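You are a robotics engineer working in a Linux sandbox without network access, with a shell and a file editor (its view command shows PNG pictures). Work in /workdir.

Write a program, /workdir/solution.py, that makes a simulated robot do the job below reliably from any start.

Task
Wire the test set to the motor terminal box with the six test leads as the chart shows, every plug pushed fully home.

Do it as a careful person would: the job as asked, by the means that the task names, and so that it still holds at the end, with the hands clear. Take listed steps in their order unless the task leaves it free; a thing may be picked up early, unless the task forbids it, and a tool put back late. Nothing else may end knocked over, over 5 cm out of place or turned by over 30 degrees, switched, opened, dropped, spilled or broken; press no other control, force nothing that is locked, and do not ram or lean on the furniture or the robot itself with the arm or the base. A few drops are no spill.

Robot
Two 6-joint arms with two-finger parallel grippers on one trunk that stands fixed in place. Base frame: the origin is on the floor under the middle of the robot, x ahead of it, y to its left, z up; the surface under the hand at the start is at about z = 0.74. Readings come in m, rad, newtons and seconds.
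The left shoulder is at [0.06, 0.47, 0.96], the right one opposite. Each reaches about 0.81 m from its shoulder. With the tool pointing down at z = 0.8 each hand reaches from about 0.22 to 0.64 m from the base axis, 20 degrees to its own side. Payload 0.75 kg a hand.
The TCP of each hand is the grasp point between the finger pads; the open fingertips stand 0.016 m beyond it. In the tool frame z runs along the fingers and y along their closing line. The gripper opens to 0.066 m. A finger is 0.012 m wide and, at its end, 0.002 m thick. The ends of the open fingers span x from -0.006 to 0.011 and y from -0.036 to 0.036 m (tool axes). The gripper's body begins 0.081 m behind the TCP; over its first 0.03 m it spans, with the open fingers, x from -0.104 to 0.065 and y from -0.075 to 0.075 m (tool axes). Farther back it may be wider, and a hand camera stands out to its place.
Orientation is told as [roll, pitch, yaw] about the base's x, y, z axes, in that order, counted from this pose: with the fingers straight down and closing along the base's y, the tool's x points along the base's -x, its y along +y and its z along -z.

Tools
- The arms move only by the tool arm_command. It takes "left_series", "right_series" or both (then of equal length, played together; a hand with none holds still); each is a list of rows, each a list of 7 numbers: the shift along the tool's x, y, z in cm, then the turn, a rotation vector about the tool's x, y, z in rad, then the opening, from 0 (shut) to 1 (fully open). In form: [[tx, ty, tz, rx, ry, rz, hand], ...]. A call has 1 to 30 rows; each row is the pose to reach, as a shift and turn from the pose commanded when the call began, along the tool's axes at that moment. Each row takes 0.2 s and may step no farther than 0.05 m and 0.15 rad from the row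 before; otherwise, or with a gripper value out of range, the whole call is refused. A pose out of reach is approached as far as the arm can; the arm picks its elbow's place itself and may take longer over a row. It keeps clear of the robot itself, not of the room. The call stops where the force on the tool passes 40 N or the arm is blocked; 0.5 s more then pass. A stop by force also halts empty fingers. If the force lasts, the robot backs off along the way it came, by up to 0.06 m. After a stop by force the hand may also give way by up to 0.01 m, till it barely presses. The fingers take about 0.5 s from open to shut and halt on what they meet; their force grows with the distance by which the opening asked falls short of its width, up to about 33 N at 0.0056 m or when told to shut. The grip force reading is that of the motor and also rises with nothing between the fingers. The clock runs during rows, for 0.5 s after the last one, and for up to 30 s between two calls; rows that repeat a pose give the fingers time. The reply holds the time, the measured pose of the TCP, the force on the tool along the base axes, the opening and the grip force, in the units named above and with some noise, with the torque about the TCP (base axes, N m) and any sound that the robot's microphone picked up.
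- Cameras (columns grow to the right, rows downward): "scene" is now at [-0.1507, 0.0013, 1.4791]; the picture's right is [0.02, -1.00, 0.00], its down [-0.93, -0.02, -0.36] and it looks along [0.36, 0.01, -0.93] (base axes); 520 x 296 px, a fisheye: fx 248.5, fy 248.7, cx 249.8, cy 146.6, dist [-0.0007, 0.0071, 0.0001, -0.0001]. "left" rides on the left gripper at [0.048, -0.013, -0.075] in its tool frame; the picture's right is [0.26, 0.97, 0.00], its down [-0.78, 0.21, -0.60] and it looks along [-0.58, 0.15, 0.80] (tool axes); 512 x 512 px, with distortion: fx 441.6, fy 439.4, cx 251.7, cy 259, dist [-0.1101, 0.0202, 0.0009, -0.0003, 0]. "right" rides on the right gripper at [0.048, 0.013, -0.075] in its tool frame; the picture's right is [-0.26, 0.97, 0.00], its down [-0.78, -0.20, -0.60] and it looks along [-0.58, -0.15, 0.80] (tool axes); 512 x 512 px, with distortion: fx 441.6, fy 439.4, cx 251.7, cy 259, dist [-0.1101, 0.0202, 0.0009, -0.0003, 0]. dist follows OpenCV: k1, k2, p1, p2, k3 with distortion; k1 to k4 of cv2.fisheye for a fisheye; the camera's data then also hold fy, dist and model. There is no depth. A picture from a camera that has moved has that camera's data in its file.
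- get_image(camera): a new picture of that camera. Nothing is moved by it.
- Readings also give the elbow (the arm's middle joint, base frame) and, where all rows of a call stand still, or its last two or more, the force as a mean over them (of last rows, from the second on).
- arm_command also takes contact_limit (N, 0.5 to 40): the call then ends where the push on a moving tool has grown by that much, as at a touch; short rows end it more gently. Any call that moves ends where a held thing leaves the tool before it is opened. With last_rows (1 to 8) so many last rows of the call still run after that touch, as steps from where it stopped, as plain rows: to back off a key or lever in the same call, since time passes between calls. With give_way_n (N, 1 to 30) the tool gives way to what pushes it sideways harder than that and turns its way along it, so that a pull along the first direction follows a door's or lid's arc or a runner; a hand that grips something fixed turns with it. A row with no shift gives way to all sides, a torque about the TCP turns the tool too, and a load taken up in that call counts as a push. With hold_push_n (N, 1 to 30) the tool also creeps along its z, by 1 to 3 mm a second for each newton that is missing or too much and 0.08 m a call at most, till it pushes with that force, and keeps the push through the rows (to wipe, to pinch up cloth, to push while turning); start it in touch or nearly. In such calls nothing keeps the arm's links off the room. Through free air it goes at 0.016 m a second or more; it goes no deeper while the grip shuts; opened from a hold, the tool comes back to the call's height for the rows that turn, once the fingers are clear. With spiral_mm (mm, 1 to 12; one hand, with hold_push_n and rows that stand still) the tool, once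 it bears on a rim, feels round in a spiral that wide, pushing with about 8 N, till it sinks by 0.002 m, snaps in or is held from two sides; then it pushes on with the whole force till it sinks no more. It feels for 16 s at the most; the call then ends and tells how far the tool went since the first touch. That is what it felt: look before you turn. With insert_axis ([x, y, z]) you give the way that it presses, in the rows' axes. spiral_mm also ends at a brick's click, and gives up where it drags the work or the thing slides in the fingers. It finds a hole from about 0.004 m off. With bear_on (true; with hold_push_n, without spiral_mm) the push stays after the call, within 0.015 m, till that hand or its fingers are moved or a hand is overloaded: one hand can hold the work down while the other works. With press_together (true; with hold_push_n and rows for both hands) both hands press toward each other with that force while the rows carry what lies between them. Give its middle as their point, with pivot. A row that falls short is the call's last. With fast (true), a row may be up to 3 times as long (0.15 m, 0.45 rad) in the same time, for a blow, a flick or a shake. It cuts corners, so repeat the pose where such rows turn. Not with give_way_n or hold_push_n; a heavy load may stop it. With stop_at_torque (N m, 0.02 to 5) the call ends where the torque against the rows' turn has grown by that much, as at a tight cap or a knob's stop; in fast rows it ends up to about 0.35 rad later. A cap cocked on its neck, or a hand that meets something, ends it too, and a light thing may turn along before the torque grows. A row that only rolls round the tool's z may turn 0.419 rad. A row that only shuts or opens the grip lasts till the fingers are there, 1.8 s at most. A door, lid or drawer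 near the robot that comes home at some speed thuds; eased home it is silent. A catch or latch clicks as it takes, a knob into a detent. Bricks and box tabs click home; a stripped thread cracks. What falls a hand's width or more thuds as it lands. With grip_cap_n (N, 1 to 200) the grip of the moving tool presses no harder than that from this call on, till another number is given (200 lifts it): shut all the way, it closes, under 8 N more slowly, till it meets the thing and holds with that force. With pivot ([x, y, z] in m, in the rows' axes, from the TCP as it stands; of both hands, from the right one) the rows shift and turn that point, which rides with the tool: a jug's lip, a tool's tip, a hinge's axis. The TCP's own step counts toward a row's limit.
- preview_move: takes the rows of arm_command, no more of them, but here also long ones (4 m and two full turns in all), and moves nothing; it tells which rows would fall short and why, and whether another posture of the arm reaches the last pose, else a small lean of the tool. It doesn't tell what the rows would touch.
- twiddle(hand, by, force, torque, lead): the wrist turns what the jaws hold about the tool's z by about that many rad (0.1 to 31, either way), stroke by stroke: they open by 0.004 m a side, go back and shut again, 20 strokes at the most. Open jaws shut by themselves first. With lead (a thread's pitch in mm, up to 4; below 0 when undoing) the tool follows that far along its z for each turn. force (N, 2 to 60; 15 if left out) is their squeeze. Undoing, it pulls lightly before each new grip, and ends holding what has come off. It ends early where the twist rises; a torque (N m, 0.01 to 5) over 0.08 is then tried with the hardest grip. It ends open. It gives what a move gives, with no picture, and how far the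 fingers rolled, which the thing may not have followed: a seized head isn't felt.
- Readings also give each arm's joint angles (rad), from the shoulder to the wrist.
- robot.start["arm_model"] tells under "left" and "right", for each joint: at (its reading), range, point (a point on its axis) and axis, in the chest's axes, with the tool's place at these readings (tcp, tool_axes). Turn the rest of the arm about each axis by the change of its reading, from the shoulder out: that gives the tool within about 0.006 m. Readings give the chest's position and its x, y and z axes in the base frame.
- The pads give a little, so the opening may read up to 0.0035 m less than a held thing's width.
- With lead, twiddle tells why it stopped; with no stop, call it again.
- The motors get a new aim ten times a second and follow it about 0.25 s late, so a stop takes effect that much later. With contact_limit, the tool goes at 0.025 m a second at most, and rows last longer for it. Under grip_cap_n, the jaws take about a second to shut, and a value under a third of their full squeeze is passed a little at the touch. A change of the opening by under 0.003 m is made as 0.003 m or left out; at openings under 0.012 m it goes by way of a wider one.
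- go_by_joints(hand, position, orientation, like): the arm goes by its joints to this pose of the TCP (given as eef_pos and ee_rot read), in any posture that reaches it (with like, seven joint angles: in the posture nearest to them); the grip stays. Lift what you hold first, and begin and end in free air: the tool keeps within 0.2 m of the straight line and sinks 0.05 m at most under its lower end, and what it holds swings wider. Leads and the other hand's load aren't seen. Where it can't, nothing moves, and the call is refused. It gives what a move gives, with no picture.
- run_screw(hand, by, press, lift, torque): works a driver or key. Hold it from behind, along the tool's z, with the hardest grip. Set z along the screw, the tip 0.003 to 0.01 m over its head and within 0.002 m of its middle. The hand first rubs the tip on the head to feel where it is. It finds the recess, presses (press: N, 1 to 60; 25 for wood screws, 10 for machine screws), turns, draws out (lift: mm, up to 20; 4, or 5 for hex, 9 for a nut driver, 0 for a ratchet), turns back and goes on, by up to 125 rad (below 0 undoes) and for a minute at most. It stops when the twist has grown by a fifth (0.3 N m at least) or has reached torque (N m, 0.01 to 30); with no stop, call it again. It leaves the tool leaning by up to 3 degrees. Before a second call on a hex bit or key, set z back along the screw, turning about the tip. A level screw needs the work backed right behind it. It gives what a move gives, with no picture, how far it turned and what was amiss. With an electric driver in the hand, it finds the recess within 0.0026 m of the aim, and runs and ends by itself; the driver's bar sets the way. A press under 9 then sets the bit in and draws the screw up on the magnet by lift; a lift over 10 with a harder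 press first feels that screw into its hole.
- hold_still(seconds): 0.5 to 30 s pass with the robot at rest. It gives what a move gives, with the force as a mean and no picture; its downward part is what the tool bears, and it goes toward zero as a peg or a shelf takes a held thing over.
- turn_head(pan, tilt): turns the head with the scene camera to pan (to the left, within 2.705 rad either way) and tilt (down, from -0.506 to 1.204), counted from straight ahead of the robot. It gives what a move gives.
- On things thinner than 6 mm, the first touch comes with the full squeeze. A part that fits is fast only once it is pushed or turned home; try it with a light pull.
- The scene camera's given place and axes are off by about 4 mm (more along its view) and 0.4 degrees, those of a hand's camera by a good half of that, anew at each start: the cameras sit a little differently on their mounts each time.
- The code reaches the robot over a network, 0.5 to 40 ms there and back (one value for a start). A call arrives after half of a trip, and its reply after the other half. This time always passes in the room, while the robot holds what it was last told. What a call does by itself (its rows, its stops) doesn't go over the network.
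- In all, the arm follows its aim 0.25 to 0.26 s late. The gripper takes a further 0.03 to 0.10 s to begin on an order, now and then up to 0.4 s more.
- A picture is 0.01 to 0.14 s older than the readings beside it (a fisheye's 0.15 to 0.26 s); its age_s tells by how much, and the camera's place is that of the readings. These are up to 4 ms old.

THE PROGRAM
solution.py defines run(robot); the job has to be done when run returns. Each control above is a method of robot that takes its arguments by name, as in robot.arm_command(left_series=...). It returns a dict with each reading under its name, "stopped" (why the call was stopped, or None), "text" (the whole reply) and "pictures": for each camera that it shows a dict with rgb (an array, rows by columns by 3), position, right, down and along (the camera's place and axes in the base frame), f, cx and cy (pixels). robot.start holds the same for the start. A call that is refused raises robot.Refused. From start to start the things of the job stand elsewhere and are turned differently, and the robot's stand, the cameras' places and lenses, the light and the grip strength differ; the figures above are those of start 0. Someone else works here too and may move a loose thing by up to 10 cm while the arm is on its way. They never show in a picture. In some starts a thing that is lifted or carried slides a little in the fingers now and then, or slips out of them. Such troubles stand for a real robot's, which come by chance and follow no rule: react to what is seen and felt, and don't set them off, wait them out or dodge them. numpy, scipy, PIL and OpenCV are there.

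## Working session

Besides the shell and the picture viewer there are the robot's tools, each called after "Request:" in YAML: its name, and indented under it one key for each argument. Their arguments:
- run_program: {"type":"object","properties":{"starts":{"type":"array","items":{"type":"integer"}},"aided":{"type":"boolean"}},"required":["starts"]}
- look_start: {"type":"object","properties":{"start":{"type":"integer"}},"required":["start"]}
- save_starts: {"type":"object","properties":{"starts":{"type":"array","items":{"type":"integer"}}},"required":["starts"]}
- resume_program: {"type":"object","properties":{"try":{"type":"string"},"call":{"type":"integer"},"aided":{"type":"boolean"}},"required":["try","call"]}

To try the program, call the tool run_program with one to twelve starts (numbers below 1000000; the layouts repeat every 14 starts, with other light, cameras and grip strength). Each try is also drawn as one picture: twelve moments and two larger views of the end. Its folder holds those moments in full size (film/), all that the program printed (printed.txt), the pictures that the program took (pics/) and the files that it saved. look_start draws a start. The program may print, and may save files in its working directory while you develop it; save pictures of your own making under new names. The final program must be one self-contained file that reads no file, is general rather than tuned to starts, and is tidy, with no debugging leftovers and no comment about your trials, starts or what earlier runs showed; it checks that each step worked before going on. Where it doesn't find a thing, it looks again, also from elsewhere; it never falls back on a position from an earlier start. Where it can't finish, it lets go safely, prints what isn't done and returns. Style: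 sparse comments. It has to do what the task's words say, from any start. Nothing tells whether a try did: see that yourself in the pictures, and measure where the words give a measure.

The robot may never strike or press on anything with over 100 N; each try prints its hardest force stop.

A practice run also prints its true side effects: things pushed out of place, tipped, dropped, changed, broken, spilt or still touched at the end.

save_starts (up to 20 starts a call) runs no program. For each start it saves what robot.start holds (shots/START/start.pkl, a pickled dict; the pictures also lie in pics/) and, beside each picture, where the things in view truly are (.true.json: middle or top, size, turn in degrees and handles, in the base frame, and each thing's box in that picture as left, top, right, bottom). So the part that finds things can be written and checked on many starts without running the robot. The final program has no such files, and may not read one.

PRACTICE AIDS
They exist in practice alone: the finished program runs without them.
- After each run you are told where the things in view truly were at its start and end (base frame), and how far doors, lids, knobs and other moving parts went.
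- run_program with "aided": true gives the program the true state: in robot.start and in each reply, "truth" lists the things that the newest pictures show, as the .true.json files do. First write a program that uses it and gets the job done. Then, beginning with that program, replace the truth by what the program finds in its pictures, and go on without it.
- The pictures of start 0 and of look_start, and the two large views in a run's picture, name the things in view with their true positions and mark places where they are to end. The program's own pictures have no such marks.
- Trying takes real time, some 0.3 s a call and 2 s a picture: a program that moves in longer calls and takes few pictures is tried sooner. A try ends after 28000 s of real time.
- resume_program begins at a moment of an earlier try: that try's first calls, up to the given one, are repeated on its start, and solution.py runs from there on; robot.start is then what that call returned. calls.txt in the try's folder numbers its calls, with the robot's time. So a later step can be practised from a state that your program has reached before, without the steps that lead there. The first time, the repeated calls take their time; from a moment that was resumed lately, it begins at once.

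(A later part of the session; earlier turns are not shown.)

View /workdir/dev/ends.png

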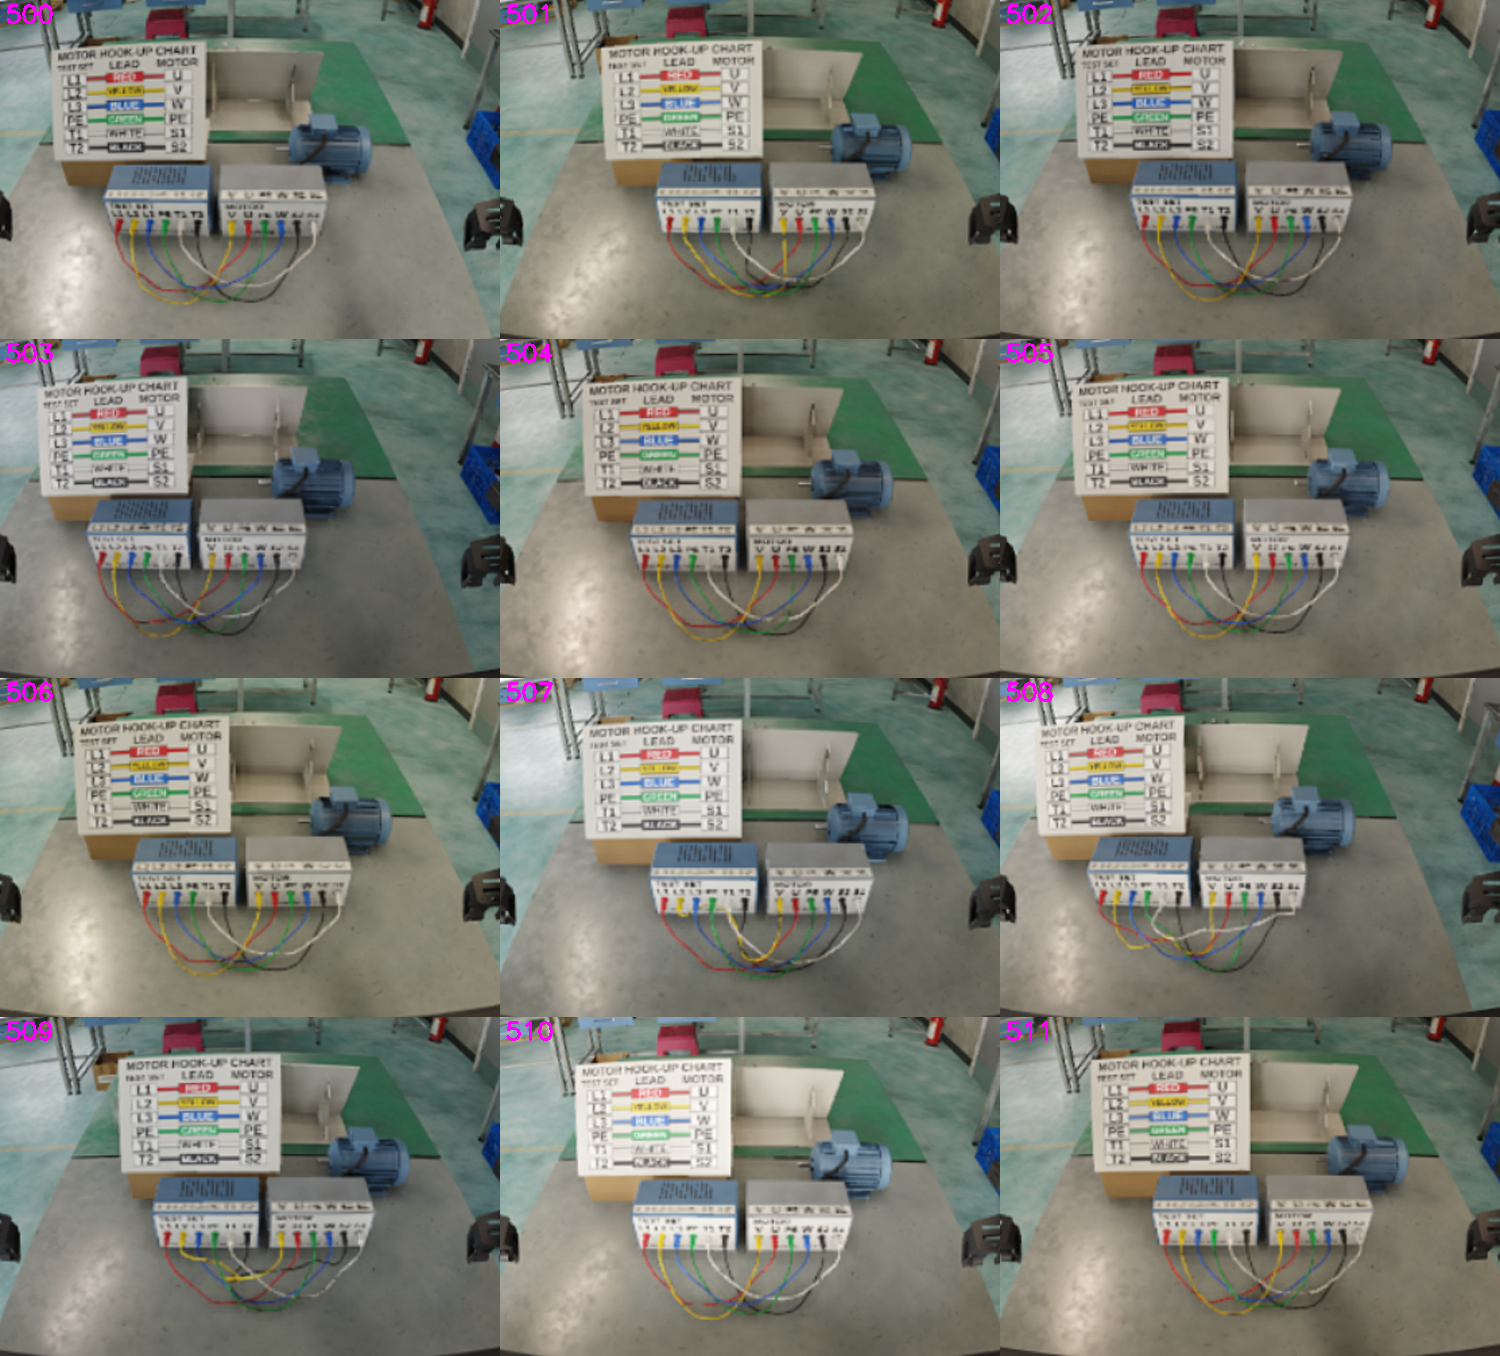

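```bash
cd /workdir && echo "slip-outs:"; grep -c "held thing left" runs/037_*/log.txt | tr '\n' ' '; echo; echo "thuds:"; grep -ci thud runs/037_*/log.txt | grep -v ":0"; echo "setbacks:"; grep "!!" runs/037_*/log.txt | cut -c1-130; diff -r src /tmp/src_037 && echo "src unchanged since 037"; cmp solution.py runs/038_start511/solution.py && echo "solution.py is the file that was run"
```

```text
slip-outs:
runs/037_start429/log.txt:0 runs/037_start430/log.txt:0 runs/037_start431/log.txt:0 runs/037_start432/log.txt:0 runs/037_start433/log.txt:0 runs/037_start434/log.txt:0 runs/037_start435/log.txt:0 runs/037_start436/log.txt:0 runs/037_start437/log.txt:0 runs/037_start439/log.txt:0 runs/037_start440/log.txt:0 runs/037_start466/log.txt:0 
thuds:
runs/037_start431/log.txt:1
setbacks:
runs/037_start429/log.txt:[990] !! setback the right hand met something
runs/037_start429/log.txt:[1180] !! setback the fingers did not close on the blue plug alone
runs/037_start429/log.txt:[1192] !! setback the fingers did not get down beside the blue plug
runs/037_start430/log.txt:[1300] !! setback the blue plug sits askew in the fingers
runs/037_start433/log.txt:[910] !! setback the white plug sits askew in the fingers
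runs/037_start439/log.txt:[625] !! setback the right hand met something
runs/037_start466/log.txt:[774] !! setback the left hand met something
src unchanged since 037
solution.py is the file that was run
```

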